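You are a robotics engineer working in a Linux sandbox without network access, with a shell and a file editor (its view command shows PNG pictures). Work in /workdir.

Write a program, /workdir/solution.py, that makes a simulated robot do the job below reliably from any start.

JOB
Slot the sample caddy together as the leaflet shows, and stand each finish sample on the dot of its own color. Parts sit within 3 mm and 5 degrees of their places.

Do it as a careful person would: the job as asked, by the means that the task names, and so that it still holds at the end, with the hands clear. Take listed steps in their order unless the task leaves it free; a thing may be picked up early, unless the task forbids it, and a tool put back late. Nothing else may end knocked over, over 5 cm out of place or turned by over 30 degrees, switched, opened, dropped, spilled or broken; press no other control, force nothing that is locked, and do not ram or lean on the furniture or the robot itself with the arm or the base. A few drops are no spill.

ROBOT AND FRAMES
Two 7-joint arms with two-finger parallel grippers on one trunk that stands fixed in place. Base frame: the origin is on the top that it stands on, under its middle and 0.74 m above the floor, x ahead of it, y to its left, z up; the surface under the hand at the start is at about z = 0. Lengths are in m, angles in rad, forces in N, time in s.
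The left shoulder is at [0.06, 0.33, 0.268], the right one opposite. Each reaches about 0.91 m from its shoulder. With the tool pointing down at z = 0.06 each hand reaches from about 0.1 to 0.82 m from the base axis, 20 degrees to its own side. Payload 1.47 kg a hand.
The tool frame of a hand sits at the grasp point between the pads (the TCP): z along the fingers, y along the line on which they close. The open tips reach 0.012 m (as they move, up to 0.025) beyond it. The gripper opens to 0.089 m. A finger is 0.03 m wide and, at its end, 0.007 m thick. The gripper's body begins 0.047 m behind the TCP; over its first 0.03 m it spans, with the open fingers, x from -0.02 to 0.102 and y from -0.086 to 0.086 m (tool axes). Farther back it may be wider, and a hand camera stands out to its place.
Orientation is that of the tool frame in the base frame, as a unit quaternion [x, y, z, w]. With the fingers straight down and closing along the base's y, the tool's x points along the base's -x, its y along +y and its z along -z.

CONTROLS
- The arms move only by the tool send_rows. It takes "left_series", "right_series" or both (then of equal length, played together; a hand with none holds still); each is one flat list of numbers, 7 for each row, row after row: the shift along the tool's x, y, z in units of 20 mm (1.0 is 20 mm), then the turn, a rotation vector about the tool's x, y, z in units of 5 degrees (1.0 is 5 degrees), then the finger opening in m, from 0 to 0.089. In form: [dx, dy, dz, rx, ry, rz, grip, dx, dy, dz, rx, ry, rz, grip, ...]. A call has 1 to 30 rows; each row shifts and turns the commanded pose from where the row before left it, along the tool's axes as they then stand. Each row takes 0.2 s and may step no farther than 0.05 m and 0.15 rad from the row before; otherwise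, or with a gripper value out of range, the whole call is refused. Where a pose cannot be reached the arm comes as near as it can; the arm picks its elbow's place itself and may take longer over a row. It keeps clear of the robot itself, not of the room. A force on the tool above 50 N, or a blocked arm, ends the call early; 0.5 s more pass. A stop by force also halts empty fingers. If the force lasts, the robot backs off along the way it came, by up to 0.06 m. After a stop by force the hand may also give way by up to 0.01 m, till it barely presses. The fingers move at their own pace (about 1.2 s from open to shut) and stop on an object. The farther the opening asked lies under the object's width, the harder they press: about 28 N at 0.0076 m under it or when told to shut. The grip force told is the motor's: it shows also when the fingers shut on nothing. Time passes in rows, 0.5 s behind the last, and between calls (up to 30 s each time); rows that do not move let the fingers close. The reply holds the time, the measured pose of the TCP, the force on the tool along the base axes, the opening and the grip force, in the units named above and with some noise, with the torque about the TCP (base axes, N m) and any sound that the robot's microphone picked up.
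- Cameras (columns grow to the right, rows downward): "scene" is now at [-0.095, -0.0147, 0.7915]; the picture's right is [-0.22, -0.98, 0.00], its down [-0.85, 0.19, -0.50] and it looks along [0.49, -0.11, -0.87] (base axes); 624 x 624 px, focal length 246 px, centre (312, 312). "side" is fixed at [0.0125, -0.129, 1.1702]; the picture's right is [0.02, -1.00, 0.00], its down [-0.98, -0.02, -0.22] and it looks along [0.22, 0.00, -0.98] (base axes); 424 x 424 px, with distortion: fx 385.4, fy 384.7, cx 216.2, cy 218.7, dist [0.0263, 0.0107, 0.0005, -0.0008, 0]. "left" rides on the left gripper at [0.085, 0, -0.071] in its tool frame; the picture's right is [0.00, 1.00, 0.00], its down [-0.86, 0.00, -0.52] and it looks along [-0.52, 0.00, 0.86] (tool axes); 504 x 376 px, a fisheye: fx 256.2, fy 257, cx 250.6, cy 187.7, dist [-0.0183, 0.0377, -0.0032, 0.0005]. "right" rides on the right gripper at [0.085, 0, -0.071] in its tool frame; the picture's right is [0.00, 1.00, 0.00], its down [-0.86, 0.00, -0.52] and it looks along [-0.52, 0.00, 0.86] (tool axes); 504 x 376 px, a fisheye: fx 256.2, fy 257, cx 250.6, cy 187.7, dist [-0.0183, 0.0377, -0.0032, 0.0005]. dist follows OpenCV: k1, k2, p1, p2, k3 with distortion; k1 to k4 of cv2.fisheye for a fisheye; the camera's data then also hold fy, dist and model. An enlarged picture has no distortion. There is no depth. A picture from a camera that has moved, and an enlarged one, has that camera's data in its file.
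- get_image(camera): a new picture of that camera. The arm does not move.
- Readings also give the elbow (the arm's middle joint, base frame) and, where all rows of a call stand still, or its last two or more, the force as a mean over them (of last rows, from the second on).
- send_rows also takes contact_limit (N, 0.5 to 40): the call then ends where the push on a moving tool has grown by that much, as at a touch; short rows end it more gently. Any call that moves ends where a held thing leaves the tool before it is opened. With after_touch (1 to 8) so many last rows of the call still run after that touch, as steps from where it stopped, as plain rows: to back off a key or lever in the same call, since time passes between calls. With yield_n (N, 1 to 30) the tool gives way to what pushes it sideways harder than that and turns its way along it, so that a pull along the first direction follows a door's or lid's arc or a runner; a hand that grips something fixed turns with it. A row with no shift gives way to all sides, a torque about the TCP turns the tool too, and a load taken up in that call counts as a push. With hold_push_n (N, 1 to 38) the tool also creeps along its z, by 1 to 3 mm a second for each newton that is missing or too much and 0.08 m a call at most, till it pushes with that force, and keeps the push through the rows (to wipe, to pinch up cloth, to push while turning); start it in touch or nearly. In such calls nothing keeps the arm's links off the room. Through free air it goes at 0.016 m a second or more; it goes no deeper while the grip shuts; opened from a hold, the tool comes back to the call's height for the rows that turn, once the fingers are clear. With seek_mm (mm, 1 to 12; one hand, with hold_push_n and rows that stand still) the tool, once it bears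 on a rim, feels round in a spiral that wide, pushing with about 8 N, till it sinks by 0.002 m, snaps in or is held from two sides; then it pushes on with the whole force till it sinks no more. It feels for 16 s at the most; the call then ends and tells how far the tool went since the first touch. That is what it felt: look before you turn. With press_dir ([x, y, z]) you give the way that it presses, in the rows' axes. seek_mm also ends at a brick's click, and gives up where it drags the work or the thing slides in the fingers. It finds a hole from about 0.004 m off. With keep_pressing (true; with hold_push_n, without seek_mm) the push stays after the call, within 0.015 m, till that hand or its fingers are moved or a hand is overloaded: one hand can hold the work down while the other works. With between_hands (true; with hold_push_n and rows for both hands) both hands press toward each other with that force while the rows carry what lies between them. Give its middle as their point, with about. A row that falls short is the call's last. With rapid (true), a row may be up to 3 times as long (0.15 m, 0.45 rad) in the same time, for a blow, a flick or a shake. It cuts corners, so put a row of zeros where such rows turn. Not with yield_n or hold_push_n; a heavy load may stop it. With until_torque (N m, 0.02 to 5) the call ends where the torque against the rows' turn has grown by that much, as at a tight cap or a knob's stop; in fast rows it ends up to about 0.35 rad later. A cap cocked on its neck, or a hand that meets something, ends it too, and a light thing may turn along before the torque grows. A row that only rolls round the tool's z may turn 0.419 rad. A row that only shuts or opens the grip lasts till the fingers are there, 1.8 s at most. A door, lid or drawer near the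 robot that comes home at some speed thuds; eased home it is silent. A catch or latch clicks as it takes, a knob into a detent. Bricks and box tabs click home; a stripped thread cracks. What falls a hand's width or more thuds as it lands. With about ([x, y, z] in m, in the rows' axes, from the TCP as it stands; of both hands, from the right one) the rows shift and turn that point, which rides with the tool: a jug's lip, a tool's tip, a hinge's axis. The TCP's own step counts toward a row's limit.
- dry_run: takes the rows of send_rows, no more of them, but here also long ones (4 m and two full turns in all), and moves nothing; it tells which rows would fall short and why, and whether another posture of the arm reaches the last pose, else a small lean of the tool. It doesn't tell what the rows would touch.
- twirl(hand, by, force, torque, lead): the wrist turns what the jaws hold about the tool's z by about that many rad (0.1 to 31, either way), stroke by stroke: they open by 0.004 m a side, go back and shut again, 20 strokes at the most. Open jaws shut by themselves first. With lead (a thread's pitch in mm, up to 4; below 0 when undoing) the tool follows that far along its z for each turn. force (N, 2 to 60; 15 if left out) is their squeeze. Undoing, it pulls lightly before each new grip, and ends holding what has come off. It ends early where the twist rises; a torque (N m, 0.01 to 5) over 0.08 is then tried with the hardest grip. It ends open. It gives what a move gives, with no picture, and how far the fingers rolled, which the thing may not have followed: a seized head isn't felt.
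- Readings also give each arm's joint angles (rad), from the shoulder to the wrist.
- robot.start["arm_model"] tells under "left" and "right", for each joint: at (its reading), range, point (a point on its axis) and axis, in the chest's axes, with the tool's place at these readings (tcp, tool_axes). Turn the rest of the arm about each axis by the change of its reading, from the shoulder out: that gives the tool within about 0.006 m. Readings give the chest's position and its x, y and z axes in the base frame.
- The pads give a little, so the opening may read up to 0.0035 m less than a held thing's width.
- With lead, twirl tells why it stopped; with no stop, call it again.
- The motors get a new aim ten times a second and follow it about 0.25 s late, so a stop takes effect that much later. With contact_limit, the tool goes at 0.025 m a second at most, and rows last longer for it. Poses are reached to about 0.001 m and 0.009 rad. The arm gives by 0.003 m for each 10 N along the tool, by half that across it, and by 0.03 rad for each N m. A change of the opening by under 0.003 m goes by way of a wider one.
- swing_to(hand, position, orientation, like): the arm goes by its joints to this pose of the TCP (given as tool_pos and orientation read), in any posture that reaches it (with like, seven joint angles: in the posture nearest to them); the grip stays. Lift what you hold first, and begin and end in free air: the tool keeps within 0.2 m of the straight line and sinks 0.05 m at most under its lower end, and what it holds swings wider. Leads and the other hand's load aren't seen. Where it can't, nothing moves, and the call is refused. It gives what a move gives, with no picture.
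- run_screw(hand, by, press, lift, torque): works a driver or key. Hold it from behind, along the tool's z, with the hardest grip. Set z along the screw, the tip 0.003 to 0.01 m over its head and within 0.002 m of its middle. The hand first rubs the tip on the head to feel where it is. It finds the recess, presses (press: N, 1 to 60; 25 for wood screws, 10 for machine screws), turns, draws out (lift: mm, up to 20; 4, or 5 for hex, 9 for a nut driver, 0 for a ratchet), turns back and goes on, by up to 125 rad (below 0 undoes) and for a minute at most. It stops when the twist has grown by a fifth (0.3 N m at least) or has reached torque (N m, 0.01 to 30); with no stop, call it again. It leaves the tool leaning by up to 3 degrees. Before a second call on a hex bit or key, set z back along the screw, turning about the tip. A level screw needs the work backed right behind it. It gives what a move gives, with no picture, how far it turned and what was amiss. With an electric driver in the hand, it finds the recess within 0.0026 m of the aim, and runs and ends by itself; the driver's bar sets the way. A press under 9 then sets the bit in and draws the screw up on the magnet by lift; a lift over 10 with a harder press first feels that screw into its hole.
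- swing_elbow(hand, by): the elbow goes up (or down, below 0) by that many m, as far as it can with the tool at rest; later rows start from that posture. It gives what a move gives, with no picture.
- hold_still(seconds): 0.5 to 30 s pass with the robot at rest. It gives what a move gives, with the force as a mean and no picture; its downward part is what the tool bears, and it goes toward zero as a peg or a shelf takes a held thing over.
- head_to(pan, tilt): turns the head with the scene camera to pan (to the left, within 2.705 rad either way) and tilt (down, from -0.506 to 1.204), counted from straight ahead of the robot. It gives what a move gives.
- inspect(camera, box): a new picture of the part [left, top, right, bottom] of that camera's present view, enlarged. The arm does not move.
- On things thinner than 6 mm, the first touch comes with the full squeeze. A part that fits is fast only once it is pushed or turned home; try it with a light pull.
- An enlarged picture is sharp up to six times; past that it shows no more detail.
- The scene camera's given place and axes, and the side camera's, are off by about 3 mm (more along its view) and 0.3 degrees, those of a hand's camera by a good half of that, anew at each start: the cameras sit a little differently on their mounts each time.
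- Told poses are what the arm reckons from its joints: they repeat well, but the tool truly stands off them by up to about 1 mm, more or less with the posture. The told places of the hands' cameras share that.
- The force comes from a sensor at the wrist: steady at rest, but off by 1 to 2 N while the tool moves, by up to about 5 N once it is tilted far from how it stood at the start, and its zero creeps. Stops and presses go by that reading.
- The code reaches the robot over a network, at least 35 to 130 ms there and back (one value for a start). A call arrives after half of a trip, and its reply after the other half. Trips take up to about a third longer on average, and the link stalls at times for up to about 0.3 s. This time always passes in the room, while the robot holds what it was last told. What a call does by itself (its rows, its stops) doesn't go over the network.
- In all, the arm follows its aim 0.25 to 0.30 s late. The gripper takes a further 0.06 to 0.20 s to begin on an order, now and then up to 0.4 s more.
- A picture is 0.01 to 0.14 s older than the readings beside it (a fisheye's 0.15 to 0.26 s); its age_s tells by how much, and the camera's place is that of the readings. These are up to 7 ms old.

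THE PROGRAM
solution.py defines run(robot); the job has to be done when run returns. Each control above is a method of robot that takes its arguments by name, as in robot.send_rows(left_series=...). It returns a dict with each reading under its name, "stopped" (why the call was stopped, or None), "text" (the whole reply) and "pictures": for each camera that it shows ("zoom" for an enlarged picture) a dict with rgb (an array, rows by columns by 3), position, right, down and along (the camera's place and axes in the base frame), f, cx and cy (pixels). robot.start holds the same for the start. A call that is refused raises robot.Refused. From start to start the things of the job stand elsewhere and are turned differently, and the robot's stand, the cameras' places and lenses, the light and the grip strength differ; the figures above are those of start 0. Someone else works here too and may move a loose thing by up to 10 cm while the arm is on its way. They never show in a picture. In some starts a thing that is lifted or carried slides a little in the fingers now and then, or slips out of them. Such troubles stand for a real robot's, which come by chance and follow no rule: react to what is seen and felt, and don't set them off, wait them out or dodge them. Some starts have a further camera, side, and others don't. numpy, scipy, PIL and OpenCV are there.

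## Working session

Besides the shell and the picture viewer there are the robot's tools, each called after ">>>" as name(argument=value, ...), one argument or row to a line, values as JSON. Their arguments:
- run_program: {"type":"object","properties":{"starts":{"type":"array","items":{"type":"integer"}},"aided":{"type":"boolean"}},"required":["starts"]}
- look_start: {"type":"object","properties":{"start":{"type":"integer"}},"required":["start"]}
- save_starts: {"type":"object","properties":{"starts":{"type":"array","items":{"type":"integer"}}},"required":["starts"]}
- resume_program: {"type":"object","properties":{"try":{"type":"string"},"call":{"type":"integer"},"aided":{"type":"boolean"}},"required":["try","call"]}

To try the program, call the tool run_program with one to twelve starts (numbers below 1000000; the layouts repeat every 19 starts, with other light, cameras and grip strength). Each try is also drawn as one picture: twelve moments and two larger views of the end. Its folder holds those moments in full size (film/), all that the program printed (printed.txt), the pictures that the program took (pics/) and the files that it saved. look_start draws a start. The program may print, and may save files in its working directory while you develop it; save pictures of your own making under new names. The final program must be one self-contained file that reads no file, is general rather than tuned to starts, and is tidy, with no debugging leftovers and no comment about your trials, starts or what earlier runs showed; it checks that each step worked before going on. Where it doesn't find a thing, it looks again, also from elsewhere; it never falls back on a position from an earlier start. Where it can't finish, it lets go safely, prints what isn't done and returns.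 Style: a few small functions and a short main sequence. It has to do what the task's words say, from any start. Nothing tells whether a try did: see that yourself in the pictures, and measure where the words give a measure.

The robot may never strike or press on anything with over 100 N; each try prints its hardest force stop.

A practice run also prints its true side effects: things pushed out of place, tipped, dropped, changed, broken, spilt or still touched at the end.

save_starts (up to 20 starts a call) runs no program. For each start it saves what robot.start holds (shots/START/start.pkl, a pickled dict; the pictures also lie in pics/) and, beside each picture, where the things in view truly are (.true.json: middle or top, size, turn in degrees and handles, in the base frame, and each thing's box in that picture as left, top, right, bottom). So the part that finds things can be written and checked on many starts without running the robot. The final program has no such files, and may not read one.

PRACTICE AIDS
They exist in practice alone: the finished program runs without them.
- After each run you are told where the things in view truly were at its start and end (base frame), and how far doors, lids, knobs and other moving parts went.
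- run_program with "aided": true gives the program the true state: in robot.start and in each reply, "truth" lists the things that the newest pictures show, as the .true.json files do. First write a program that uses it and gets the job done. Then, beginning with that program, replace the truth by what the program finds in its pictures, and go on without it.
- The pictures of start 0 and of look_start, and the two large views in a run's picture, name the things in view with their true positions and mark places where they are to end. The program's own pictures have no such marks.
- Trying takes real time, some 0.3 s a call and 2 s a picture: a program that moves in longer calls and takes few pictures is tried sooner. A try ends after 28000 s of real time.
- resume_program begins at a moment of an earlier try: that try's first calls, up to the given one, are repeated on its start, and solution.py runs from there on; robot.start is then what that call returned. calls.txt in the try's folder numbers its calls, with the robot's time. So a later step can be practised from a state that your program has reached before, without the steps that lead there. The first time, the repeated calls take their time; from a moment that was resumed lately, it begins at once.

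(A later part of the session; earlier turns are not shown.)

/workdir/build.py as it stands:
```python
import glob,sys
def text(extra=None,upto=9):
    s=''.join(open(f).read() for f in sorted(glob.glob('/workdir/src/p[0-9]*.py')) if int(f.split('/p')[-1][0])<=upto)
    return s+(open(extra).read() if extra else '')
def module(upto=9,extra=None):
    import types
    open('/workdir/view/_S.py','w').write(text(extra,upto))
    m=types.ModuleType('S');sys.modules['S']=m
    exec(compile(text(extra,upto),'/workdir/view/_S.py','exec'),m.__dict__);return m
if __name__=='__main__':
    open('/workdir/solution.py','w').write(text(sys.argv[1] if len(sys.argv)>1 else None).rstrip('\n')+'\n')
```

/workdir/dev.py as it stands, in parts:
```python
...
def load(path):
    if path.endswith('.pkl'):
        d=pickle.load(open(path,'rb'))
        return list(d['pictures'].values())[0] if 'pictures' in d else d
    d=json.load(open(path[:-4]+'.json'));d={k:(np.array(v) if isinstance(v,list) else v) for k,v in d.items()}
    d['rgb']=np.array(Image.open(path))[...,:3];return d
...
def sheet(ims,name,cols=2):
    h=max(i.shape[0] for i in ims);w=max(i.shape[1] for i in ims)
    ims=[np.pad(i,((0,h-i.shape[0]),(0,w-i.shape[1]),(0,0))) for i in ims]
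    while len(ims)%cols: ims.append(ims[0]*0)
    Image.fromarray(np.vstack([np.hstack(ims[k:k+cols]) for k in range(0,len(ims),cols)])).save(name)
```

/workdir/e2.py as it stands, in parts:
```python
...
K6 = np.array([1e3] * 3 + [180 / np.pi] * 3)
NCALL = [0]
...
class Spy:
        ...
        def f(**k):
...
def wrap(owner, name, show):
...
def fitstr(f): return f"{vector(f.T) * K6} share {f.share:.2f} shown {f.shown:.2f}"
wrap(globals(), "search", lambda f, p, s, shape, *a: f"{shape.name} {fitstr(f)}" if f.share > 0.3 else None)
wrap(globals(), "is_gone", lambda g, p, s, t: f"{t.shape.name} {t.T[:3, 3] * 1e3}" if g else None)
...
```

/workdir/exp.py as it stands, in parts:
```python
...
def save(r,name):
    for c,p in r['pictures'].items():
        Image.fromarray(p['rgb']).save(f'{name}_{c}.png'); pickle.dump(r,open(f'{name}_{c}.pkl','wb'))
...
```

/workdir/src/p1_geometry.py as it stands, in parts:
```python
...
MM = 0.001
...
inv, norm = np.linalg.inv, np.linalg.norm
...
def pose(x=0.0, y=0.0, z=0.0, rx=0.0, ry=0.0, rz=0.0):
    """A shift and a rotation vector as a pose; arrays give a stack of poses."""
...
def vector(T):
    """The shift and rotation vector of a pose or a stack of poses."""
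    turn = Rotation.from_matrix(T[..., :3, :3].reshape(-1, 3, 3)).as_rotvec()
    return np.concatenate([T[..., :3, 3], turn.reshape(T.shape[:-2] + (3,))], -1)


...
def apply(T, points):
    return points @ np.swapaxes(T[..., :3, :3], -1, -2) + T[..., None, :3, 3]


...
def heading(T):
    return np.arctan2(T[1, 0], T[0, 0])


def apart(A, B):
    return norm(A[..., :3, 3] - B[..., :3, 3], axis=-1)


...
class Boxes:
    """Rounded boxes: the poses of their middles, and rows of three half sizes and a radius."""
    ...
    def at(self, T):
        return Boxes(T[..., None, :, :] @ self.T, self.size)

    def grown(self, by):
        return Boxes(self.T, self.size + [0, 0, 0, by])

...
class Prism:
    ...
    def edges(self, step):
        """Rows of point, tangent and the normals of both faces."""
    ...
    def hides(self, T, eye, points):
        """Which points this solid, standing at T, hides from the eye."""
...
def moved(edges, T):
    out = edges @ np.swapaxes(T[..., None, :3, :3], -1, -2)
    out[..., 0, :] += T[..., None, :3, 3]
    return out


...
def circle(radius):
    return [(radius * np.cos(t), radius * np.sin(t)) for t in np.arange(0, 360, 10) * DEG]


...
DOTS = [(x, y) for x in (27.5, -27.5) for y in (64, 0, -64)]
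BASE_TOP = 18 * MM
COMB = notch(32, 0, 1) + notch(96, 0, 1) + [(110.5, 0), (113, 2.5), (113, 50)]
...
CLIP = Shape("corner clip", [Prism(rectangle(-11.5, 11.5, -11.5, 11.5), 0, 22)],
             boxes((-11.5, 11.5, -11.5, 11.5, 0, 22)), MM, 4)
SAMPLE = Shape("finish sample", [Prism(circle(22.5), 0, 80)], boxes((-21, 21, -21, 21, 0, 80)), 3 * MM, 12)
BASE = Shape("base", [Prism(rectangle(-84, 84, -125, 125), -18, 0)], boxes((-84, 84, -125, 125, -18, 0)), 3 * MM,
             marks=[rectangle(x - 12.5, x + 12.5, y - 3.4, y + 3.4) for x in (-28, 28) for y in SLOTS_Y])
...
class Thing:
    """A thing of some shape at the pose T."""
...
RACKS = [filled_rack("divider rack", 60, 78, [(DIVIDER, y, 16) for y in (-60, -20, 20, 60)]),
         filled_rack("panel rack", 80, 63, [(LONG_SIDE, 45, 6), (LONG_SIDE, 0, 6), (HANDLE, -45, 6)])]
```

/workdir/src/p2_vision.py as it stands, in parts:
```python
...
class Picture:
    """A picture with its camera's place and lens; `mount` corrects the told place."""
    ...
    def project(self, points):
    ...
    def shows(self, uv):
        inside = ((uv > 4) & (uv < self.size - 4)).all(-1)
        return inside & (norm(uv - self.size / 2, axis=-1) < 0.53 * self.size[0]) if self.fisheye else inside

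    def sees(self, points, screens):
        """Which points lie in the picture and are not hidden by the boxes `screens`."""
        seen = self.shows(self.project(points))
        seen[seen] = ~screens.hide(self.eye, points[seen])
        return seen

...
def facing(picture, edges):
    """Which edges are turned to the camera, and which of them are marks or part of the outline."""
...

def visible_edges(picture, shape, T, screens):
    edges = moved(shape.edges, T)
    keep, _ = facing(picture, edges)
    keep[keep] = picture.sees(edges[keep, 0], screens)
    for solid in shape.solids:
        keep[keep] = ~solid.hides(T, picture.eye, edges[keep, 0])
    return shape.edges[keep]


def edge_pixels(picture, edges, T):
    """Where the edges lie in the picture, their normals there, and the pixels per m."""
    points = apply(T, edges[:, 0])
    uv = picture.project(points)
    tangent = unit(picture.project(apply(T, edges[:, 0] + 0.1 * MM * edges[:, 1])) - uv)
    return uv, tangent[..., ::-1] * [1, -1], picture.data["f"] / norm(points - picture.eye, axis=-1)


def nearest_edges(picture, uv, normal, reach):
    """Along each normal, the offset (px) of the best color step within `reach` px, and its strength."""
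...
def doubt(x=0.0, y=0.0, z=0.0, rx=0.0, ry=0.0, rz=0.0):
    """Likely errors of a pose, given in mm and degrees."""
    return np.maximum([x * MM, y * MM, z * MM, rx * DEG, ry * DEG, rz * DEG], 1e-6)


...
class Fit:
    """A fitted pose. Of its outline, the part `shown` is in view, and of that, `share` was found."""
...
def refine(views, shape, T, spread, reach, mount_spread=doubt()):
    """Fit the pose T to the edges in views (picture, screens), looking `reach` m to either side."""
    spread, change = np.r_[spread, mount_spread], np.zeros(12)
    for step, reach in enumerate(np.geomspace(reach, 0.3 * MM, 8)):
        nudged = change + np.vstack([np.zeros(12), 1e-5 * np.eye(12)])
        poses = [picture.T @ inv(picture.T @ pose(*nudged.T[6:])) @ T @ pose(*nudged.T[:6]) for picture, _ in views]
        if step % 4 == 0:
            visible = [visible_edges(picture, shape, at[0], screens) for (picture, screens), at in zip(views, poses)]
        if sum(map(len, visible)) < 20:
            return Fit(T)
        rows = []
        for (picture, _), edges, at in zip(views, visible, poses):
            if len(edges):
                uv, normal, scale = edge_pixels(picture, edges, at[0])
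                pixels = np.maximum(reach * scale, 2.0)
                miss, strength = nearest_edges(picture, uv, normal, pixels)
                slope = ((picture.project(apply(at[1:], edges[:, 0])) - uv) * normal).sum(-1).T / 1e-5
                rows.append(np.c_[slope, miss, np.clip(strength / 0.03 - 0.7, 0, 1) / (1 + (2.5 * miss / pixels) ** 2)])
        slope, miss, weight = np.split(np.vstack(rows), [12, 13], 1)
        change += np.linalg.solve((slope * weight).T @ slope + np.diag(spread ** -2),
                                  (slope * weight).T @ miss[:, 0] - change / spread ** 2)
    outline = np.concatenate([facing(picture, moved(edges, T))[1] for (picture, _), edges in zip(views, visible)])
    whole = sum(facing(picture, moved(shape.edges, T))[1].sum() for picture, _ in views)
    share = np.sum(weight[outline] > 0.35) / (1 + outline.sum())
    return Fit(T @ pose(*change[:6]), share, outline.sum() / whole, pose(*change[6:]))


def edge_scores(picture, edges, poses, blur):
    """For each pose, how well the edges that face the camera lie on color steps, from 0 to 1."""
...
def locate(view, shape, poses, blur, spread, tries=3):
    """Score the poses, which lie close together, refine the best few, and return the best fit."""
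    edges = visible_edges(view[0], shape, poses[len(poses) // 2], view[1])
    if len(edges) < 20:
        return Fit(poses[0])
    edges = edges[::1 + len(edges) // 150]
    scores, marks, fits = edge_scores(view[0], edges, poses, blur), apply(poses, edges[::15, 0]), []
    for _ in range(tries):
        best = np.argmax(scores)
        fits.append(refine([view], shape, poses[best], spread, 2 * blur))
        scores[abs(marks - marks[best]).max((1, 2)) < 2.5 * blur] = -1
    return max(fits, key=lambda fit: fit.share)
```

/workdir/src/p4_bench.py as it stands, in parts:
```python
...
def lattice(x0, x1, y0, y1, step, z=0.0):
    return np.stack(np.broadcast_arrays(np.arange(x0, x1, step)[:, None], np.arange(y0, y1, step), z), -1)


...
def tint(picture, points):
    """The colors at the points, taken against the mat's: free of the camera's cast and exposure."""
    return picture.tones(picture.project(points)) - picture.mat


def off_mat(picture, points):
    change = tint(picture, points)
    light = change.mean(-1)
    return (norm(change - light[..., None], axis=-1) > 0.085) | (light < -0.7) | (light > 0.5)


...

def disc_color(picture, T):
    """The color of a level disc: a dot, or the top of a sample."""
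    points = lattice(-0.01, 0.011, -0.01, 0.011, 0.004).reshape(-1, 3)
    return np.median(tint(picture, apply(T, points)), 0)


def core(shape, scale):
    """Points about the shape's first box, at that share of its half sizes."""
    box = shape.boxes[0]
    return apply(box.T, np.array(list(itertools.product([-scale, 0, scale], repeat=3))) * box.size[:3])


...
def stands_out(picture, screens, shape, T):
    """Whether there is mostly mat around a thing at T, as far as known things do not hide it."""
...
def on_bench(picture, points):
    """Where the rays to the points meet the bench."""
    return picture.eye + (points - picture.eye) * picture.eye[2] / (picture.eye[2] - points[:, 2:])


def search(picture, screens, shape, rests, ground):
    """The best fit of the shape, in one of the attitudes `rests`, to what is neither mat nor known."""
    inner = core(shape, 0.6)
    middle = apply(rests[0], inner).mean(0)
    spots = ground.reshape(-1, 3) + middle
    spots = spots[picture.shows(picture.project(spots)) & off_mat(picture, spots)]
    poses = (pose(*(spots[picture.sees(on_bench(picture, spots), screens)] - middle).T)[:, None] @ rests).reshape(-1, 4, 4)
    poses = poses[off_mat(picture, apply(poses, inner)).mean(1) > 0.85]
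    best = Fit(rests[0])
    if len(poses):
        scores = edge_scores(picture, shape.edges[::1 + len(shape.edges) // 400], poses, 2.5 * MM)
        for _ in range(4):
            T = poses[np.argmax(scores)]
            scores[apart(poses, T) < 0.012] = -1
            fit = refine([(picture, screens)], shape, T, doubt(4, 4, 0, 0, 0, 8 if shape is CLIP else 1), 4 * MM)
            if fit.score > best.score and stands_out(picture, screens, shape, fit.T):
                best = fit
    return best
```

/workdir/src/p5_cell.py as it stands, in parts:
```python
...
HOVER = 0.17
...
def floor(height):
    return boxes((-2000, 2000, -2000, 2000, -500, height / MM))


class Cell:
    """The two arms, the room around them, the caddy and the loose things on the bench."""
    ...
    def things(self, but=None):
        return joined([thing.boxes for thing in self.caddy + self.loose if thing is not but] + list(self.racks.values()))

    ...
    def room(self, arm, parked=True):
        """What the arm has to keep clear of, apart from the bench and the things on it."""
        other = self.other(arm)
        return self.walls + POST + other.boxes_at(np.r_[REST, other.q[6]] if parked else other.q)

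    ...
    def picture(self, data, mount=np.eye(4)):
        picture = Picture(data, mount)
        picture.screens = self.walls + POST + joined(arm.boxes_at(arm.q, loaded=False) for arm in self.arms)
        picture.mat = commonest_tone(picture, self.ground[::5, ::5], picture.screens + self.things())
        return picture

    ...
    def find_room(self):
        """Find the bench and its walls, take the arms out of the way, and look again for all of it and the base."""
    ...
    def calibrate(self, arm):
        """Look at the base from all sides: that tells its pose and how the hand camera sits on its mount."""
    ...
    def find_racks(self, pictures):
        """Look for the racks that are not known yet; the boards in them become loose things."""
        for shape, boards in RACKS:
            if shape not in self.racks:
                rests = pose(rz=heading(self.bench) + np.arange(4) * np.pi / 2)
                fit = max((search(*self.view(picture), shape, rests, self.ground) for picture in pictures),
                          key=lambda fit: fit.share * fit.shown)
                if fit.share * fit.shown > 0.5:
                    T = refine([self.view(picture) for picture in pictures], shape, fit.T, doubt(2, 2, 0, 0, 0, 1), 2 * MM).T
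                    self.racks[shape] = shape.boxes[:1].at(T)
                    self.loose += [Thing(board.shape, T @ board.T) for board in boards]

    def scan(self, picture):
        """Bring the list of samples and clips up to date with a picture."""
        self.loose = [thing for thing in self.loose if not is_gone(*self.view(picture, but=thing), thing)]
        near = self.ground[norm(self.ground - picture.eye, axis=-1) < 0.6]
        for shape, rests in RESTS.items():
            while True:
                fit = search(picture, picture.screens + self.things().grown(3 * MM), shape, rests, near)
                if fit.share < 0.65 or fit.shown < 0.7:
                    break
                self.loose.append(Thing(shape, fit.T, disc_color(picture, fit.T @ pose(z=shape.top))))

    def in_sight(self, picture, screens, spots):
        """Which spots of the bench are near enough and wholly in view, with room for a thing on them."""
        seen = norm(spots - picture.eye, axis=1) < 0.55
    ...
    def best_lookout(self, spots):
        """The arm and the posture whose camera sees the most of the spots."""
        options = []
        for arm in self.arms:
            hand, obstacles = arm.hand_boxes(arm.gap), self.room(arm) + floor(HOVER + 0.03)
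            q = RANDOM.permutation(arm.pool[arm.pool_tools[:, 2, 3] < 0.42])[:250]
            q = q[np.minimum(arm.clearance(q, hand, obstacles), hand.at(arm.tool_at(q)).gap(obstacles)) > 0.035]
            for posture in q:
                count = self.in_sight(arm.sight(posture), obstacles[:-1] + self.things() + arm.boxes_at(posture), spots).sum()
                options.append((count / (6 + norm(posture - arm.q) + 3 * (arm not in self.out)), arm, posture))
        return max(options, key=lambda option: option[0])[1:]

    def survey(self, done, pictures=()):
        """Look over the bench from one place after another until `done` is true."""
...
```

```bash
cd /workdir; grep -v "swing_to\|picture" runs/010_start14/log.txt | cut -c1-200; grep -v "swing_to\|picture" runs/010_start2/log.txt | cut -c1-200; head -5 runs/010_start2/log.txt
```

```text
4 #18 calibrate left base [ 302.38 -136.51   18.     -0.     -0.     -6.01] mount [ 1.44 -2.43  3.35 -0.06  0.02 -0.01]
5 #33 calibrate right base [ 303.12 -136.33   18.     -0.     -0.     -6.  ] mount [ 1.23 -1.4   0.66  0.1  -0.01 -0.04]
43 #33 search finish sample [113.23 -97.21  -0.     0.     0.    -0.01] share 0.83 shown 0.64
46 #33 search corner clip [  44.84 -151.59   -0.      0.     -0.     31.78] share 0.88 shown 0.77
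57 #33 search finish sample [113.4  -96.89  -0.     0.     0.    -0.04] share 0.75 shown 0.66
65 #33 search corner clip [  41.23 -514.02   -0.      0.     -0.     69.32] share 0.97 shown 0.88
78 #33 search finish sample [ 453.7  -102.55   -0.     -0.     -0.      0.02] share 0.86 shown 0.69
83 #33 search corner clip [ 381.81 -460.98   -0.     -0.     -0.      6.72] share 0.62 shown 0.67
89 #33 search finish sample [457.31 257.59  -0.     0.    -0.     0.1 ] share 0.83 shown 0.96
90 #33 search finish sample [ 451.72 -103.08   -0.     -0.     -0.     -0.22] share 0.83 shown 0.94
91 #33 search finish sample [210.3  186.41  -0.     0.    -0.     0.06] share 0.89 shown 0.38
103 #33 search finish sample [111.59 -97.3   -0.     0.    -0.     0.02] share 0.70 shown 0.51
107 #33 search corner clip [ 156.23 -437.41   -0.      0.      0.     69.63] share 0.63 shown 0.51
114 #33 search finish sample [113.05 -96.99  -0.     0.     0.    -0.01] share 0.82 shown 0.71
115 #33 search finish sample [211.9  183.74  -0.     0.    -0.    -0.02] share 0.76 shown 0.69
124 #33 search finish sample [283.51 274.77   0.    -0.     0.    -0.  ] share 0.67 shown 0.56
134 #33 search finish sample [ 364.51 -332.31   -0.     -0.      0.     -0.01] share 0.63 shown 0.64
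4 #18 calibrate left base [353.11 213.74  18.    -0.    -0.    -5.95] mount [ 1.94 -1.48  2.81 -0.02 -0.05 -0.07]
5 #34 calibrate right base [353.4  213.18  18.    -0.    -0.    -6.11] mount [-0.05 -0.12 -1.61 -0.11 -0.01 -0.  ]
10 #34 search divider rack [324.05 461.63  -0.    -0.     0.   174.34] share 0.33 shown 0.52
43 #34 search finish sample [492.95 152.65  -0.     0.    -0.    -0.11] share 0.89 shown 0.96
44 #34 search finish sample [389.19 625.88  -0.     0.     0.     0.1 ] share 0.48 shown 0.99
47 #34 search corner clip [206.89 106.29  -0.    -0.    -0.    -3.37] share 0.96 shown 0.92
50 #34 search corner clip [177.35  48.56  -0.    -0.    -0.     7.9 ] share 0.95 shown 0.95
52 #34 search corner clip [90.05  5.75 -0.   -0.   -0.   -4.68] share 0.78 shown 0.85
55 #34 search corner clip [ 74.04 526.22  -0.    -0.     0.    34.9 ] share 0.61 shown 0.54
61 #34 search finish sample [ 65.91 523.46  -0.     0.     0.     0.16] share 0.79 shown 0.92
61 #34 search finish sample [422.19 394.52   0.     0.     0.     0.02] share 0.43 shown 1.00
66 #34 search corner clip [324.84 389.21   0.     0.    -0.    43.93] share 0.42 shown 1.00
73 #34 search corner clip [222.78  11.87  -0.     0.     0.    72.32] share 0.47 shown 0.56
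80 #34 search finish sample [390.31 649.99  -0.     0.     0.    -0.02] share 0.93 shown 0.80
90 #34 search finish sample [323.57 409.     0.    -0.    -0.    -0.  ] share 0.56 shown 0.72
98 #34 search finish sample [549.96 611.25   0.    -0.     0.    -0.  ] share 0.73 shown 0.44
104 #34 search divider rack [324.05 461.63  -0.    -0.     0.   174.34] share 0.33 shown 0.52
112 #34 search corner clip [324.57 394.91  -0.     0.     0.    73.57] share 0.47 shown 0.72
116 #34 search finish sample [230.73 -34.45   0.     0.    -0.    -0.01] share 0.39 shown 0.48
119 #34 search corner clip [212.76 -85.53   0.     0.     0.    73.56] share 0.74 shown 0.50
2 #1     swing_to left 3.1 [581.7 440.4 529.9] F [0.2, -0.3, 0.3] gap 0.0887 0.1   
2 #2     swing_to left 5.3 [605.6 140.3 781.3] F [0.5, 0.9, 1.0] gap 0.0887 0.0   
2 #3     swing_to right 7.8 [ 605.3 -139.7  780.6] F [-0.4, 0.0, 0.1] gap 0.0887 0.0   
2 #4     picture scene
3 #5     swing_to left 11.2 [528.9 312.6 595.4] F [0.1, 0.0, 0.2] gap 0.0887 0.0   
```

```bash
cd /workdir && ls runs/010_start2/pics/ && python3 -c "
from dev import *
import glob
fs=sorted(f for f in glob.glob('runs/010_start2/pics/*.png') if not f.split('/')[-1].startswith('000') and 'scene' not in f)
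sheet([load(f)['rgb'] for f in fs],'view/a.png',3)"
```

```text
000_left.json
000_left.png
000_right.json
000_right.png
000_scene.json
000_scene.png
000_side.json
000_side.png
005_scene.json
005_scene.png
011_left.json
011_left.png
015_left.json
015_left.png
018_left.json
018_left.png
022_left.json
022_left.png
031_right.json
031_right.png
035_right.json
035_right.png
038_right.json
038_right.png
042_right.json
042_right.png
```

View /workdir/view/a.png

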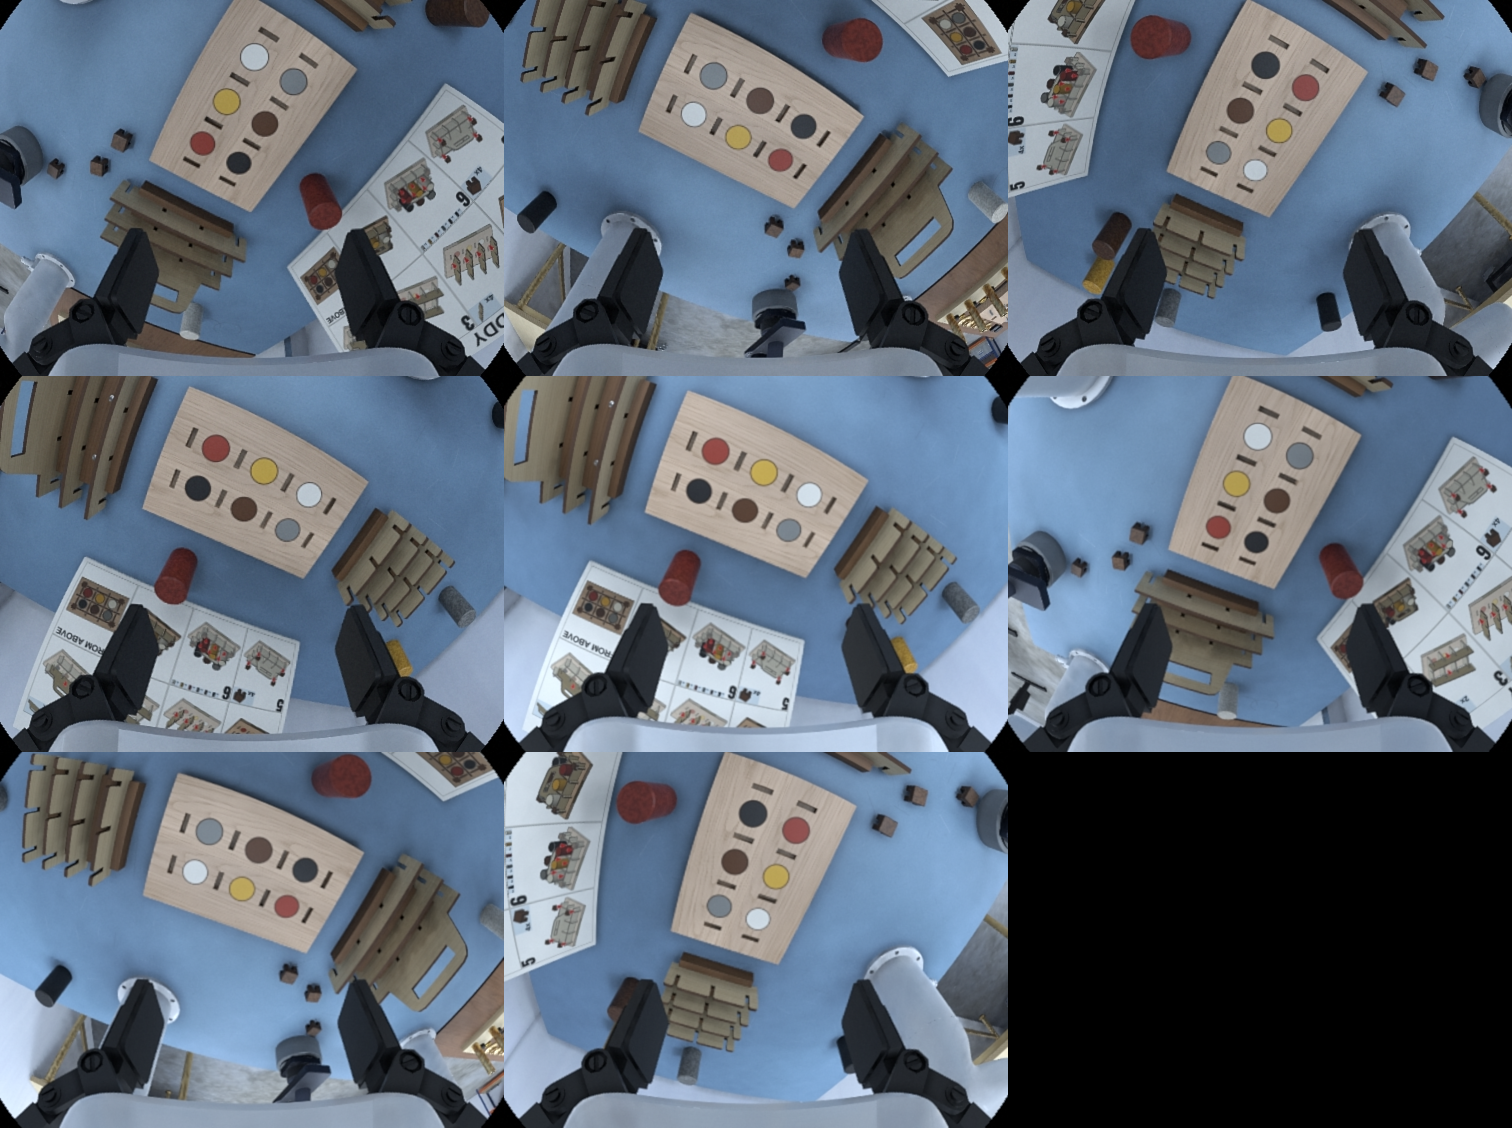

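```bash
cd /workdir && python3 - <<'E'
p='/workdir/src/p4_bench.py';s=open(p).read()
i=s.index('def search(')
s=s[:i]+'''def search(picture, screens, shape, rests, ground):
    """A few fits of the shape, in one of the attitudes `rests`, to what is neither mat nor known."""
    inner = core(shape, 0.6)
    middle = apply(rests[0], inner).mean(0)
    spots = ground.reshape(-1, 3) + middle
    spots = spots[picture.shows(picture.project(spots)) & off_mat(picture, spots)]
    spots = spots[picture.sees(on_bench(picture, spots), screens) & picture.sees(spots, screens)]
    poses, fits = (pose(*(spots - middle).T)[:, None] @ rests).reshape(-1, 4, 4), []
    poses = poses[off_mat(picture, apply(poses, inner)).mean(1) > 0.85]
    if len(poses):
        scores = edge_scores(picture, shape.edges[::1 + len(shape.edges) // 400], poses, 2.5 * MM)
        while len(fits) < 4 and scores.max() > 0:
            T = poses[np.argmax(scores)]
            scores[apart(poses, T) < 0.012] = -1
            fits.append(refine([(picture, screens)], shape, T, doubt(4, 4, 0, 0, 0, 8 if shape is CLIP else 1), 4 * MM))
    return sorted(fits, key=lambda fit: -fit.score)
'''
open(p,'w').write(s)
p='/workdir/src/p5_cell.py';s=open(p).read()
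s=s.replace('''                fit = max((search(*self.view(picture), shape, rests, self.ground) for picture in pictures),
                          key=lambda fit: fit.share * fit.shown)
                if fit.share * fit.shown > 0.5:
''','''                fits = (fit for picture in pictures for fit in search(*self.view(picture), shape, rests, self.ground))
                if fit := next((fit for fit in fits if fit.share > 0.65 and fit.shown > 0.7), None):
''').replace('''            while True:
                fit = search(picture, picture.screens + self.things().grown(3 * MM), shape, rests, near)
                if fit.share < 0.65 or fit.shown < 0.7:
                    break
                self.loose.append(Thing(shape, fit.T, disc_color(picture, fit.T @ pose(z=shape.top))))
''','''            while True:
                view = picture, picture.screens + self.things().grown(3 * MM)
                fits = [fit for fit in search(*view, shape, rests, near)
                        if fit.share > 0.65 and fit.shown > 0.7 and stands_out(*view, shape, fit.T)]
                if not fits:
                    break
                self.loose.append(Thing(shape, fits[0].T, disc_color(picture, fits[0].T @ pose(z=shape.top))))
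''').replace("self.room(arm) + floor(HOVER + 0.03)","self.room(arm) + floor(HOVER - 0.025)")
open(p,'w').write(s)
p='/workdir/src/p1_geometry.py';s=open(p).read()
s=s.replace("BASE_TOP = 18","BASE_TOP = 20").replace("125), -18, 0)]","125), -20, 0)]").replace("125, -18, 0))","125, -20, 0))")
open(p,'w').write(s)
p='/workdir/log.py';s=open(p).read()
s=s.replace('''wrap(globals(), "search", lambda f, p, s, shape, *a: f"{shape.name} {fitstr(f)}" if f.share > 0.3 else None)''','''wrap(globals(), "search", lambda f, p, s, shape, *a: f"{shape.name} {fitstr(f[0])}" if f and f[0].share > 0.4 else None)
def dump(p, cell, *a):
    pickle.dump(dict(data=p.data, T=p.T, mat=p.mat, screens=(p.screens.T, p.screens.size), caddy=[(t.shape.name, t.T) for t in cell.caddy],
                     loose=[(t.shape.name, t.T, t.color) for t in cell.loose], racks={s.name: (b.T, b.size) for s, b in cell.racks.items()},
                     bench=getattr(cell, "bench", None), ground=cell.ground[[0, -1]][:, [0, -1]], walls=(cell.walls.T, cell.walls.size),
                     tools={a.hand: a.tool for a in cell.arms}, q={a.hand: a.q for a in cell.arms}), open(f"look_{NCALL[0]:04d}.pkl", "wb"))
wrap(Cell, "picture", dump)''')
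open(p,'w').write(s)
E
cat log.py > e2.py; cat >> e2.py <<'E'
def run(robot):
    cell = Cell(Spy(robot))
    cell.find_room()
    pictures = [p for arm in cell.arms for p in cell.calibrate(arm)]
    cell.find_racks(pictures)
    dots = [np.median([disc_color(p, cell.caddy[0].T @ pose(x * MM, y * MM)) for p in pictures], 0) for x, y in DOTS]
    count = lambda s: sum(t.shape is s for t in cell.loose)
    try:
        cell.survey(lambda: len(cell.racks) == 2 and count(SAMPLE) >= 6 and count(CLIP) >= 4, pictures)
    except Failed as e: print(e)
    print("calls", NCALL, "cpu", time.process_time())
    for t in cell.loose: print(t.shape.name, (vector(t.T) * K6)[[0, 1, 5]], t.color)
    print(np.array(dots))
E
python3 build.py e2.py && python3 -c "import solution"
```

```text
(no output)
```

>>> run_program(
  starts=[14,1],
  aided=true,
)

```text
start 14: the program ran to its end; ended at 148 s after 58 calls; force stops 0; side effects: none; picture: runs/011_start14/film.png
truly, at the start (base frame, m): short divider middle [0.322, 0.048, 0.036], turned -6.0 degrees; short divider middle [0.326, 0.087, 0.036], turned -6.0 degrees; short divider middle [0.33, 0.127, 0.036], turned -6.0 degrees; short divider middle [0.334, 0.167, 0.036], turned -6.0 degrees; long side middle [0.283, -0.325, 0.031], turned -6.0 degrees; long side middle [0.278, -0.37, 0.031], turned -6.0 degrees; handle panel middle [0.273, -0.415, 0.069], turned -6.0 degrees; corner clip middle [0.231, -0.521, 0.011], turned 122.0 degrees; corner clip middle [0.043, -0.152, 0.011], turned -146.0 degrees; corner clip middle [-0.046, -0.45, 0.011], turned -1.0 degrees; white finish sample middle [0.183, -0.643, 0.04], turned 30.0 degrees; yellow finish sample middle [0.209, 0.188, 0.04], turned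 -44.0 degrees; red finish sample middle [0.112, -0.097, 0.04], turned 145.0 degrees; grey finish sample middle [0.283, 0.283, 0.04], turned -112.0 degrees; brown finish sample middle [0.454, -0.102, 0.04], turned -13.0 degrees; black finish sample middle [0.46, 0.262, 0.04], turned 112.0 degrees
truly, at the end (base frame, m): short divider middle [0.322, 0.048, 0.036], turned -6.0 degrees; short divider middle [0.326, 0.087, 0.036], turned -6.0 degrees; short divider middle [0.33, 0.127, 0.036], turned -6.0 degrees; short divider middle [0.334, 0.167, 0.036], turned -6.0 degrees; long side middle [0.283, -0.325, 0.031], turned -6.0 degrees; long side middle [0.278, -0.37, 0.031], turned -6.0 degrees; handle panel middle [0.273, -0.415, 0.069], turned -6.0 degrees; corner clip middle [0.039, -0.515, 0.011], turned -13.0 degrees; corner clip middle [0.231, -0.521, 0.011], turned 122.0 degrees; corner clip middle [0.043, -0.152, 0.011], turned -146.0 degrees; corner clip middle [-0.046, -0.45, 0.011], turned -1.0 degrees; white finish sample middle [0.183, -0.643, 0.04], turned 30.0 degrees; yellow finish sample middle [0.209, 0.188, 0.04], turned -44.0 degrees; red finish sample middle [0.112, -0.097, 0.04], turned 145.0 degrees; grey finish sample middle [0.283, 0.283, 0.04], turned -112.0 degrees; brown finish sample middle [0.454, -0.102, 0.04], turned -13.0 degrees
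the left arm finds no free way
calls [58] cpu 170.657038887
finish sample [210.5  187.94  -0.07] [ 0.52  0.15 -0.59]
finish sample [283.92 280.81  -0.03] [ 0.04 -0.11 -0.27]
finish sample [ 454.69 -103.47   -0.07] [-0.28 -0.65 -0.91]
finish sample [460.59 259.95  -0.03] [-0.49 -0.65 -0.76]
corner clip [  43.31 -151.26   32.06] [ 0.   -0.31 -0.56]
corner clip [  38.54 -516.29   70.08] [-0.03 -0.25 -0.42]
finish sample [111.02 -97.48   0.04] [ 0.27 -0.32 -0.5 ]
finish sample [ 182.95 -642.6     0.05] [0.61 0.42 0.23]
corner clip [ 231.08 -520.35   33.24] [-0.26 -0.56 -0.79]
corner clip [ -45.83 -449.92   -0.71] [-0.   -0.25 -0.43]
[[ 0.2   0.05 -0.1 ]
 [-0.06 -0.46 -0.79]
 [-0.48 -0.65 -0.79]
 [ 0.67  0.5   0.33]
 [ 0.57  0.24 -0.47]
 [ 0.27 -0.45 -0.67]]

start 1: the program ran to its end; ended at 141 s after 53 calls; force stops 0; side effects: none; picture: runs/011_start1/film.png
truly, at the start (base frame, m): short divider middle [0.372, -0.002, 0.036], turned -6.0 degrees; short divider middle [0.376, 0.037, 0.036], turned -6.0 degrees; short divider middle [0.38, 0.077, 0.036], turned -6.0 degrees; short divider middle [0.384, 0.117, 0.036], turned -6.0 degrees; long side middle [0.333, -0.375, 0.031], turned -6.0 degrees; long side middle [0.328, -0.42, 0.031], turned -6.0 degrees; handle panel middle [0.323, -0.465, 0.069], turned -6.0 degrees; corner clip middle [0.15, -0.205, 0.011], turned -72.0 degrees; corner clip middle [0.12, -0.506, 0.011], turned -1.0 degrees; corner clip middle [0.051, -0.222, 0.011], turned -9.0 degrees; corner clip middle [0.155, -0.431, 0.011], turned 42.0 degrees; white finish sample middle [0.463, -0.536, 0.04], turned 110.0 degrees; yellow finish sample middle [0.12, 0.003, 0.04], turned -12.0 degrees; red finish sample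 middle [0.501, -0.288, 0.04], turned -163.0 degrees; grey finish sample middle [0.247, -0.004, 0.04], turned 89.0 degrees; brown finish sample middle [0.494, -0.145, 0.04], turned 92.0 degrees
truly, at the end (base frame, m): short divider middle [0.372, -0.002, 0.036], turned -6.0 degrees; short divider middle [0.376, 0.037, 0.036], turned -6.0 degrees; short divider middle [0.38, 0.077, 0.036], turned -6.0 degrees; short divider middle [0.384, 0.117, 0.036], turned -6.0 degrees; long side middle [0.333, -0.375, 0.031], turned -6.0 degrees; long side middle [0.328, -0.42, 0.031], turned -6.0 degrees; handle panel middle [0.323, -0.465, 0.069], turned -6.0 degrees; corner clip middle [0.15, -0.205, 0.011], turned -72.0 degrees; corner clip middle [0.12, -0.506, 0.011], turned -1.0 degrees; corner clip middle [0.051, -0.222, 0.011], turned -9.0 degrees; corner clip middle [0.155, -0.431, 0.011], turned 42.0 degrees; white finish sample middle [0.463, -0.536, 0.04], turned 110.0 degrees; yellow finish sample middle [0.12, 0.003, 0.04], turned -12.0 degrees; red finish sample middle [0.501, -0.288, 0.04], turned -163.0 degrees; grey finish sample middle [0.247, -0.004, 0.04], turned 89.0 degrees; brown finish sample middle [0.494, -0.145, 0.04], turned 92.0 degrees
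the right arm finds no free way
calls [53] cpu 175.220241975
finish sample [ 491.09 -145.23    0.04] [-0.32 -0.69 -0.95]
corner clip [ 155.06 -431.18   45.8 ] [-0.04 -0.36 -0.59]
corner clip [ 148.88 -205.62   17.74] [-0.13 -0.4  -0.62]
corner clip [  49.36 -223.13   -3.02] [-0.16 -0.4  -0.58]
corner clip [ 118.05 -509.08   78.61] [-0.12 -0.34 -0.48]
finish sample [117.45   3.01   0.  ] [ 0.48  0.11 -0.6 ]
finish sample [ 498.43 -288.33    0.26] [ 0.02 -0.69 -0.92]
finish sample [245.73  -3.    -0.18] [-0.73 -0.86 -0.99]
finish sample [ 461.4  -536.53   -0.  ] [0.48 0.29 0.12]
corner clip [ 392.51 -480.15   78.54] [-0.21 -0.53 -0.8 ]
finish sample [538.21 202.73   0.05] [-0.63 -0.79 -0.93]
[[ 0.18  0.02 -0.13]
 [-0.07 -0.49 -0.82]
 [-0.49 -0.67 -0.82]
 [ 0.64  0.46  0.29]
 [ 0.55  0.22 -0.51]
 [ 0.26 -0.48 -0.72]]
```

```bash
cd /workdir; grep -v "swing_to" runs/011_start1/log.txt | cut -c1-160 | tail -60; ls runs/011_start1/*.pkl
```

```text
68 #30 search corner clip [ 148.88 -205.62   -0.     -0.     -0.     17.74] share 0.99 shown 0.96
71 #30 search corner clip [  49.36 -223.13   -0.     -0.      0.     -3.02] share 0.94 shown 0.99
75 #30 search corner clip [ 118.05 -509.08   -0.     -0.      0.     78.61] share 0.92 shown 0.96
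79 #30 search corner clip [ 209.89 -440.32    0.     -0.      0.     62.22] share 0.66 shown 0.96
81 #30 search divider rack [376.46  57.11  -0.    -0.     0.    -5.97] share 0.91 shown 0.57
83 #30 search panel rack [ 327.25 -420.89    0.     -0.      0.    174.09] share 0.73 shown 0.43
84 #30 search finish sample [117.45   3.01  -0.     0.     0.     0.  ] share 0.98 shown 0.90
85 #30 search finish sample [245.74  -3.04  -0.     0.     0.     0.03] share 0.92 shown 0.57
89 #30 search corner clip [436.16  56.08  -0.     0.     0.    -2.54] share 0.88 shown 0.88
91 #30 search divider rack [376.72  57.12   0.     0.     0.    -5.88] share 0.91 shown 0.56
92 #30 search finish sample [ 498.43 -288.33   -0.     -0.     -0.      0.26] share 0.85 shown 1.00
93 #30 search finish sample [246.26  -4.2   -0.     0.     0.    -0.01] share 0.84 shown 0.60
95 #30 search corner clip [311.97  87.13   0.    -0.     0.    -0.29] share 0.84 shown 0.85
98 #30 search corner clip [307.13  39.79  -0.     0.     0.    -0.63] share 0.85 shown 0.91
102 #30 search panel rack [ 327.94 -421.67    0.     -0.      0.     -5.8 ] share 0.82 shown 0.53
103 #30 search finish sample [ 249.77 -390.06   -0.      0.      0.     -0.  ] share 0.43 shown 0.91
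107 #30 search corner clip [ 462.06 -599.58    0.     -0.      0.     11.32] share 0.70 shown 0.67
110 #30 search divider rack [376.5   57.17   0.    -0.     0.    -5.9 ] share 0.91 shown 0.57
112 #30 search panel rack [ 327.82 -421.39    0.     -0.      0.     -5.88] share 0.89 shown 0.55
113 #30 search finish sample [244.87  -2.31   0.    -0.    -0.     0.01] share 0.95 shown 0.43
117 #30 search corner clip [439.41  98.51   0.    -0.    -0.     1.81] share 0.85 shown 0.75
119 #30 search divider rack [377.12  56.51   0.    -0.    -0.    -5.9 ] share 0.91 shown 0.56
121 #30 search finish sample [245.73  -3.    -0.     0.     0.    -0.18] share 0.93 shown 0.73
121 #30 search finish sample [538.23 197.4    0.    -0.    -0.    -0.  ] share 0.73 shown 0.69
123 #30 search corner clip [450.45  72.03  -0.     0.     0.    75.64] share 0.88 shown 0.62
126 #30 search corner clip [450.45  72.03  -0.     0.     0.    75.64] share 0.88 shown 0.62
128 #30 search divider rack [376.95  57.07  -0.     0.     0.   174.08] share 0.89 shown 0.54
130 #30 search panel rack [ 327.88 -420.87    0.     -0.     -0.     -5.76] share 0.89 shown 0.59
131 #30 search finish sample [ 462.29 -535.08   -0.     -0.     -0.     -0.  ] share 0.86 shown 0.56
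137 #30 search corner clip [321.43 109.06  -0.     0.    -0.    -7.79] share 0.75 shown 0.65
137 #33     picture right
138 #33 search divider rack [ 309.68 -401.29    0.     -0.      0.     -5.68] share 0.42 shown 0.61
139 #33 search panel rack [ 326.06 -421.41   -0.     -0.      0.     -5.85] share 0.84 shown 0.63
139 #33 search finish sample [ 461.4  -536.53   -0.     -0.     -0.     -0.  ] share 0.73 shown 1.00
140 #33 search finish sample [ 397.37 -409.07    0.     -0.      0.     -0.1 ] share 0.60 shown 0.82
142 #33 search corner clip [ 392.51 -480.15    0.      0.      0.     78.54] share 0.78 shown 1.00
144 #33 search corner clip [ 414.29 -431.78   -0.      0.      0.     29.54] share 0.60 shown 1.00
144 #37     picture right
146 #37 search divider rack [376.51  56.68   0.    -0.    -0.   174.06] share 0.83 shown 0.64
147 #37 search panel rack [ 560.49 -310.45    0.      0.      0.     84.75] share 0.40 shown 0.13
147 #37 is_gone corner clip [217.14  65.13   0.  ]
147 #37 search finish sample [538.21 202.73  -0.     0.    -0.     0.05] share 0.99 shown 0.76
147 #37 search finish sample [413.65 104.4    0.     0.     0.    -0.04] share 0.54 shown 0.81
149 #37 search corner clip [300.58  19.86  -0.     0.     0.    76.24] share 0.57 shown 0.74
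150 #41     picture right
150 #41 search divider rack [ 348.71 -407.31    0.     -0.      0.     -4.92] share 0.51 shown 0.56
151 #41 search panel rack [ 327.2  -420.59   -0.     -0.      0.     -5.92] share 0.80 shown 0.62
151 #41 search finish sample [ 273.28 -442.89   -0.      0.      0.     -0.01] share 0.53 shown 0.60
153 #41 search corner clip [ 254.16 -471.3     0.      0.      0.     11.25] share 0.59 shown 0.78
153 #45     picture right
154 #45 search corner clip [309.43  -2.98   0.     0.     0.    81.79] share 0.68 shown 0.47
157 #49     picture right
161 #49 search panel rack [ 325.67 -420.41    0.     -0.      0.     -6.21] share 0.63 shown 0.42
161 #49 search finish sample [ 404.55 -450.66   -0.      0.     -0.      0.02] share 0.51 shown 0.47
162 #49 search corner clip [ 428.88 -435.16   -0.      0.      0.     15.31] share 0.86 shown 0.56
164 #53     picture right
165 #53 search divider rack [376.33  56.86   0.     0.     0.   174.17] share 0.86 shown 0.50
165 #53 is_gone corner clip [441.45  13.79  -0.  ]
166 #53 search finish sample [414.9    4.55  -0.    -0.     0.     0.01] share 0.43 shown 1.00
167 #53 search corner clip [420.89  16.97   0.    -0.     0.    84.16] share 0.78 shown 0.80
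runs/011_start1/look_0000.pkl
runs/011_start1/look_0003.pkl
runs/011_start1/look_0007.pkl
runs/011_start1/look_0010.pkl
runs/011_start1/look_0013.pkl
runs/011_start1/look_0016.pkl
runs/011_start1/look_0021.pkl
runs/011_start1/look_0024.pkl
runs/011_start1/look_0027.pkl
runs/011_start1/look_0030.pkl
runs/011_start1/look_0033.pkl
runs/011_start1/look_0037.pkl
runs/011_start1/look_0041.pkl
runs/011_start1/look_0045.pkl
runs/011_start1/look_0049.pkl
runs/011_start1/look_0053.pkl
```

```bash
cd /workdir && python3 - <<'E'
p='/workdir/src/p2_vision.py';s=open(p).read()
old=s[s.index('def visible_edges('):s.index('def edge_pixels(')]
s=s.replace(old,'''def front_edges(picture, shape, T):
    """The edges of a shape at T that it does not itself hide from the camera."""
    edges = moved(shape.edges, T)
    keep, _ = facing(picture, edges)
    for solid in shape.solids:
        keep[keep] = ~solid.hides(T, picture.eye, edges[keep, 0])
    return shape.edges[keep]


def in_view(picture, screens, edges, T):
    return edges[picture.sees(apply(T, edges[:, 0]), screens)]


''')
s=s.replace('''            visible = [visible_edges(picture, shape, at[0], screens) for (picture, screens), at in zip(views, poses)]
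''','''            front = [front_edges(picture, shape, at[0]) for (picture, _), at in zip(views, poses)]
            visible = [in_view(*view, edges, at[0]) for view, edges, at in zip(views, front, poses)]
''').replace('''    outline = np.concatenate([facing(picture, moved(edges, T))[1] for (picture, _), edges in zip(views, visible)])
    whole = sum(facing(picture, moved(shape.edges, T))[1].sum() for picture, _ in views)
    share = np.sum(weight[outline] > 0.35) / (1 + outline.sum())
    return Fit(T @ pose(*change[:6]), share, outline.sum() / whole, pose(*change[6:]))
''','''    outline, whole = (np.concatenate([facing(view[0], moved(edges, at[0]))[1] for view, edges, at in zip(views, some, poses)])
                      for some in (visible, front))
    share = np.sum(weight[outline] > 0.35) / (1 + outline.sum())
    return Fit(T @ pose(*change[:6]), share, outline.sum() / (1 + whole.sum()), pose(*change[6:]))
''').replace('''    edges = visible_edges(view[0], shape, poses[len(poses) // 2], view[1])
''','''    middle = poses[len(poses) // 2]
    edges = in_view(*view, front_edges(view[0], shape, middle), middle)
''')
open(p,'w').write(s)
p='/workdir/src/p4_bench.py';s=open(p).read()
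old=s[s.index('def disc_color('):s.index('def core(')]
s=s.replace(old,'''def disc_color(picture, screens, T):
    """The color of a level disc at T, a dot or the top of a sample; NaN unless all of it is in view."""
    points = apply(T, lattice(-0.01, 0.011, -0.01, 0.011, 0.004).reshape(-1, 3))
    return np.median(tint(picture, points), 0) if picture.sees(points, screens).all() else np.full(3, np.nan)


''')
open(p,'w').write(s)
E
cat > dev.py <<'E'
import json,pickle,glob,numpy as np,cv2
from PIL import Image
np.set_printoptions(suppress=True,precision=2,linewidth=200)
K6=np.array([1e3]*3+[180/np.pi]*3)
def load(path):
    if path.endswith('.pkl'):
        d=pickle.load(open(path,'rb'))
        return list(d['pictures'].values())[0] if 'pictures' in d else d
    d=json.load(open(path[:-4]+'.json'));d={k:(np.array(v) if isinstance(v,list) else v) for k,v in d.items()}
    d['rgb']=np.array(Image.open(path))[...,:3];return d
def shapes(S): return {s.name:s for s in (S.DIVIDER,S.LONG_SIDE,S.HANDLE,S.CLIP,S.SAMPLE,S.BASE,S.RACKS[0][0],S.RACKS[1][0])}
def look(S,path):
    """(picture, cell) as they were when that picture was taken"""
    d=pickle.load(open(path,'rb'));p=S.Picture(d['data']);p.T=d['T'];p.mat=d['mat'];p.screens=S.Boxes(*d['screens'])
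    c=S.Cell.__new__(S.Cell);N=shapes(S)
    c.caddy=[S.Thing(N[n],T) for n,T in d['caddy']];c.loose=[S.Thing(N[n],T,col) for n,T,col in d['loose']]
    c.racks={N[n]:S.Boxes(*b) for n,b in d['racks'].items()};c.bench=d['bench'];c.walls=S.Boxes(*d['walls'])
    g=d['ground'];n=int(round(np.linalg.norm(g[1,0]-g[0,0])/0.004))+1;m=int(round(np.linalg.norm(g[0,1]-g[0,0])/0.004))+1
    c.ground=g[0,0]+np.linspace(0,1,n)[:,None,None]*(g[1,0]-g[0,0])+np.linspace(0,1,m)[None,:,None]*(g[0,1]-g[0,0])
    c.d=d
    return p,c
def overlay(S,pic,items,sc=2):
    im=cv2.resize(np.asarray(pic.data['rgb'],np.uint8),None,fx=sc,fy=sc,interpolation=cv2.INTER_CUBIC)
    im=((im/255.)**0.75*255).astype(np.uint8)
    for shape,T,screens in items:
        e=S.in_view(pic,screens,S.front_edges(pic,shape,T),T)
        if not len(e): continue
        uv,n,s=S.edge_pixels(pic,e,T);px=np.maximum(0.0003*s,2.0);m,st=S.nearest_edges(pic,uv,n,px)
        ok=np.clip(st/0.03-0.7,0,1)/(1+(m/(0.4*px))**2)>0.35
        for (u,v),o in zip(uv*sc-0.5,ok): cv2.circle(im,(int(u*16),int(v*16)),12,(0,255,0) if o else (255,0,0),-1,cv2.LINE_AA,4)
    return im
def sheet(ims,name,cols=2):
    h=max(i.shape[0] for i in ims);w=max(i.shape[1] for i in ims)
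    ims=[np.pad(i,((0,h-i.shape[0]),(0,w-i.shape[1]),(0,0))) for i in ims]
    while len(ims)%cols: ims.append(ims[0]*0)
    Image.fromarray(np.vstack([np.hstack(ims[k:k+cols]) for k in range(0,len(ims),cols)])).save(name)
E
cat > t3.py <<'E'
import build,time
from dev import *
S=build.module()
for run in ('011_start1','011_start14'):
  fs=sorted(glob.glob(f'runs/{run}/look_*.pkl'))
  p,c=look(S,fs[1]);_,c=look(S,fs[3]);c.caddy=look(S,fs[10])[1].caddy
  for f in fs[1:10]:
    p,_=look(S,f)
    if f==fs[1]: p.screens=p.screens+c.walls
    t0=time.time();line=''
    for shape,_ in S.RACKS:
        r=S.search(*c.view(p),shape,S.pose(rz=S.heading(c.bench)+np.arange(4)*np.pi/2),c.ground)
        line+=f' | {shape.name[:3]} '+(f'{(S.vector(r[0].T)*K6)[[0,1,5]]} {r[0].share:.2f} {r[0].shown:.2f}' if r else '-')
    print(f[-8:],f'{time.time()-t0:.1f}',line)
E
python3 t3.py
```

```text
0003.pkl 4.0  | div [386.29  57.08 174.11] 0.70 1.00 | pan [ 336.2  -425.04   -5.84] 0.77 0.98
0007.pkl 4.8  | div [377.42  55.96  -5.9 ] 0.89 0.98 | pan [ 328.59 -420.62   -5.8 ] 0.90 1.00
0010.pkl 2.3  | div [377.24  56.37  -5.86] 0.91 1.00 | pan [346.52  75.98  -4.43] 0.41 0.68
0013.pkl 4.4  | div [375.87  56.84 174.12] 0.90 1.00 | pan [ 327.32 -420.39   -5.78] 0.90 0.98
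0016.pkl 4.9  | div [ 555.96 -323.12   84.11] 0.14 0.50 | pan [ 327.83 -421.56   -5.71] 0.84 1.00
0021.pkl 2.6  | div [377.1   54.84  -5.89] 0.91 1.00 | pan [348.57  41.76  -4.9 ] 0.39 0.79
0024.pkl 4.6  | div [377.03  56.09  -6.04] 0.90 1.00 | pan [ 327.77 -419.27  174.17] 0.70 0.92
0027.pkl 4.1  | div [ 301.45 -403.41   -6.02] 0.25 1.00 | pan [ 326.84 -419.3    -5.81] 0.78 0.95
0030.pkl 4.6  | div [376.04  55.12  -5.86] 0.86 1.00 | pan [ 326.9  -419.75   -6.06] 0.80 1.00
0004.pkl 3.1  | div [338.99 101.38 174.77] 0.70 1.00 | pan [ 278.53 -375.96   -6.24] 0.78 0.92
0009.pkl 5.5  | div [328.3  107.46 173.81] 0.88 0.98 | pan [ 277.36 -373.64   -5.87] 0.88 1.00
0012.pkl 3.0  | div [329.68 108.71  -5.92] 0.89 1.00 | pan [371.12 174.95 173.65] 0.47 1.00
0015.pkl 4.7  | div [328.06 110.46  -5.88] 0.87 1.00 | pan [ 277.9  -370.37   -6.2 ] 0.89 0.98
0018.pkl 4.1  | div [ 248.68 -357.05   -5.71] 0.27 1.00 | pan [ 276.19 -372.16   -6.07] 0.75 1.00
0024.pkl 4.5  | div [330.22 106.25  -6.06] 0.88 1.00 | pan [ 280.01 -371.05   -6.12] 0.89 0.97
0027.pkl 5.0  | div [ 305.56 -356.63   -7.02] 0.32 1.00 | pan [ 277.1  -371.78   -6.08] 0.82 1.00
0030.pkl 5.8  | div [327.65 108.29 173.93] 0.86 1.00 | pan [ 277.41 -368.94   -6.06] 0.87 1.00
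0033.pkl 2.8  | div [330.6  108.41  -5.95] 0.88 1.00 | pan [307.81 185.67 173.96] 0.50 1.00
```

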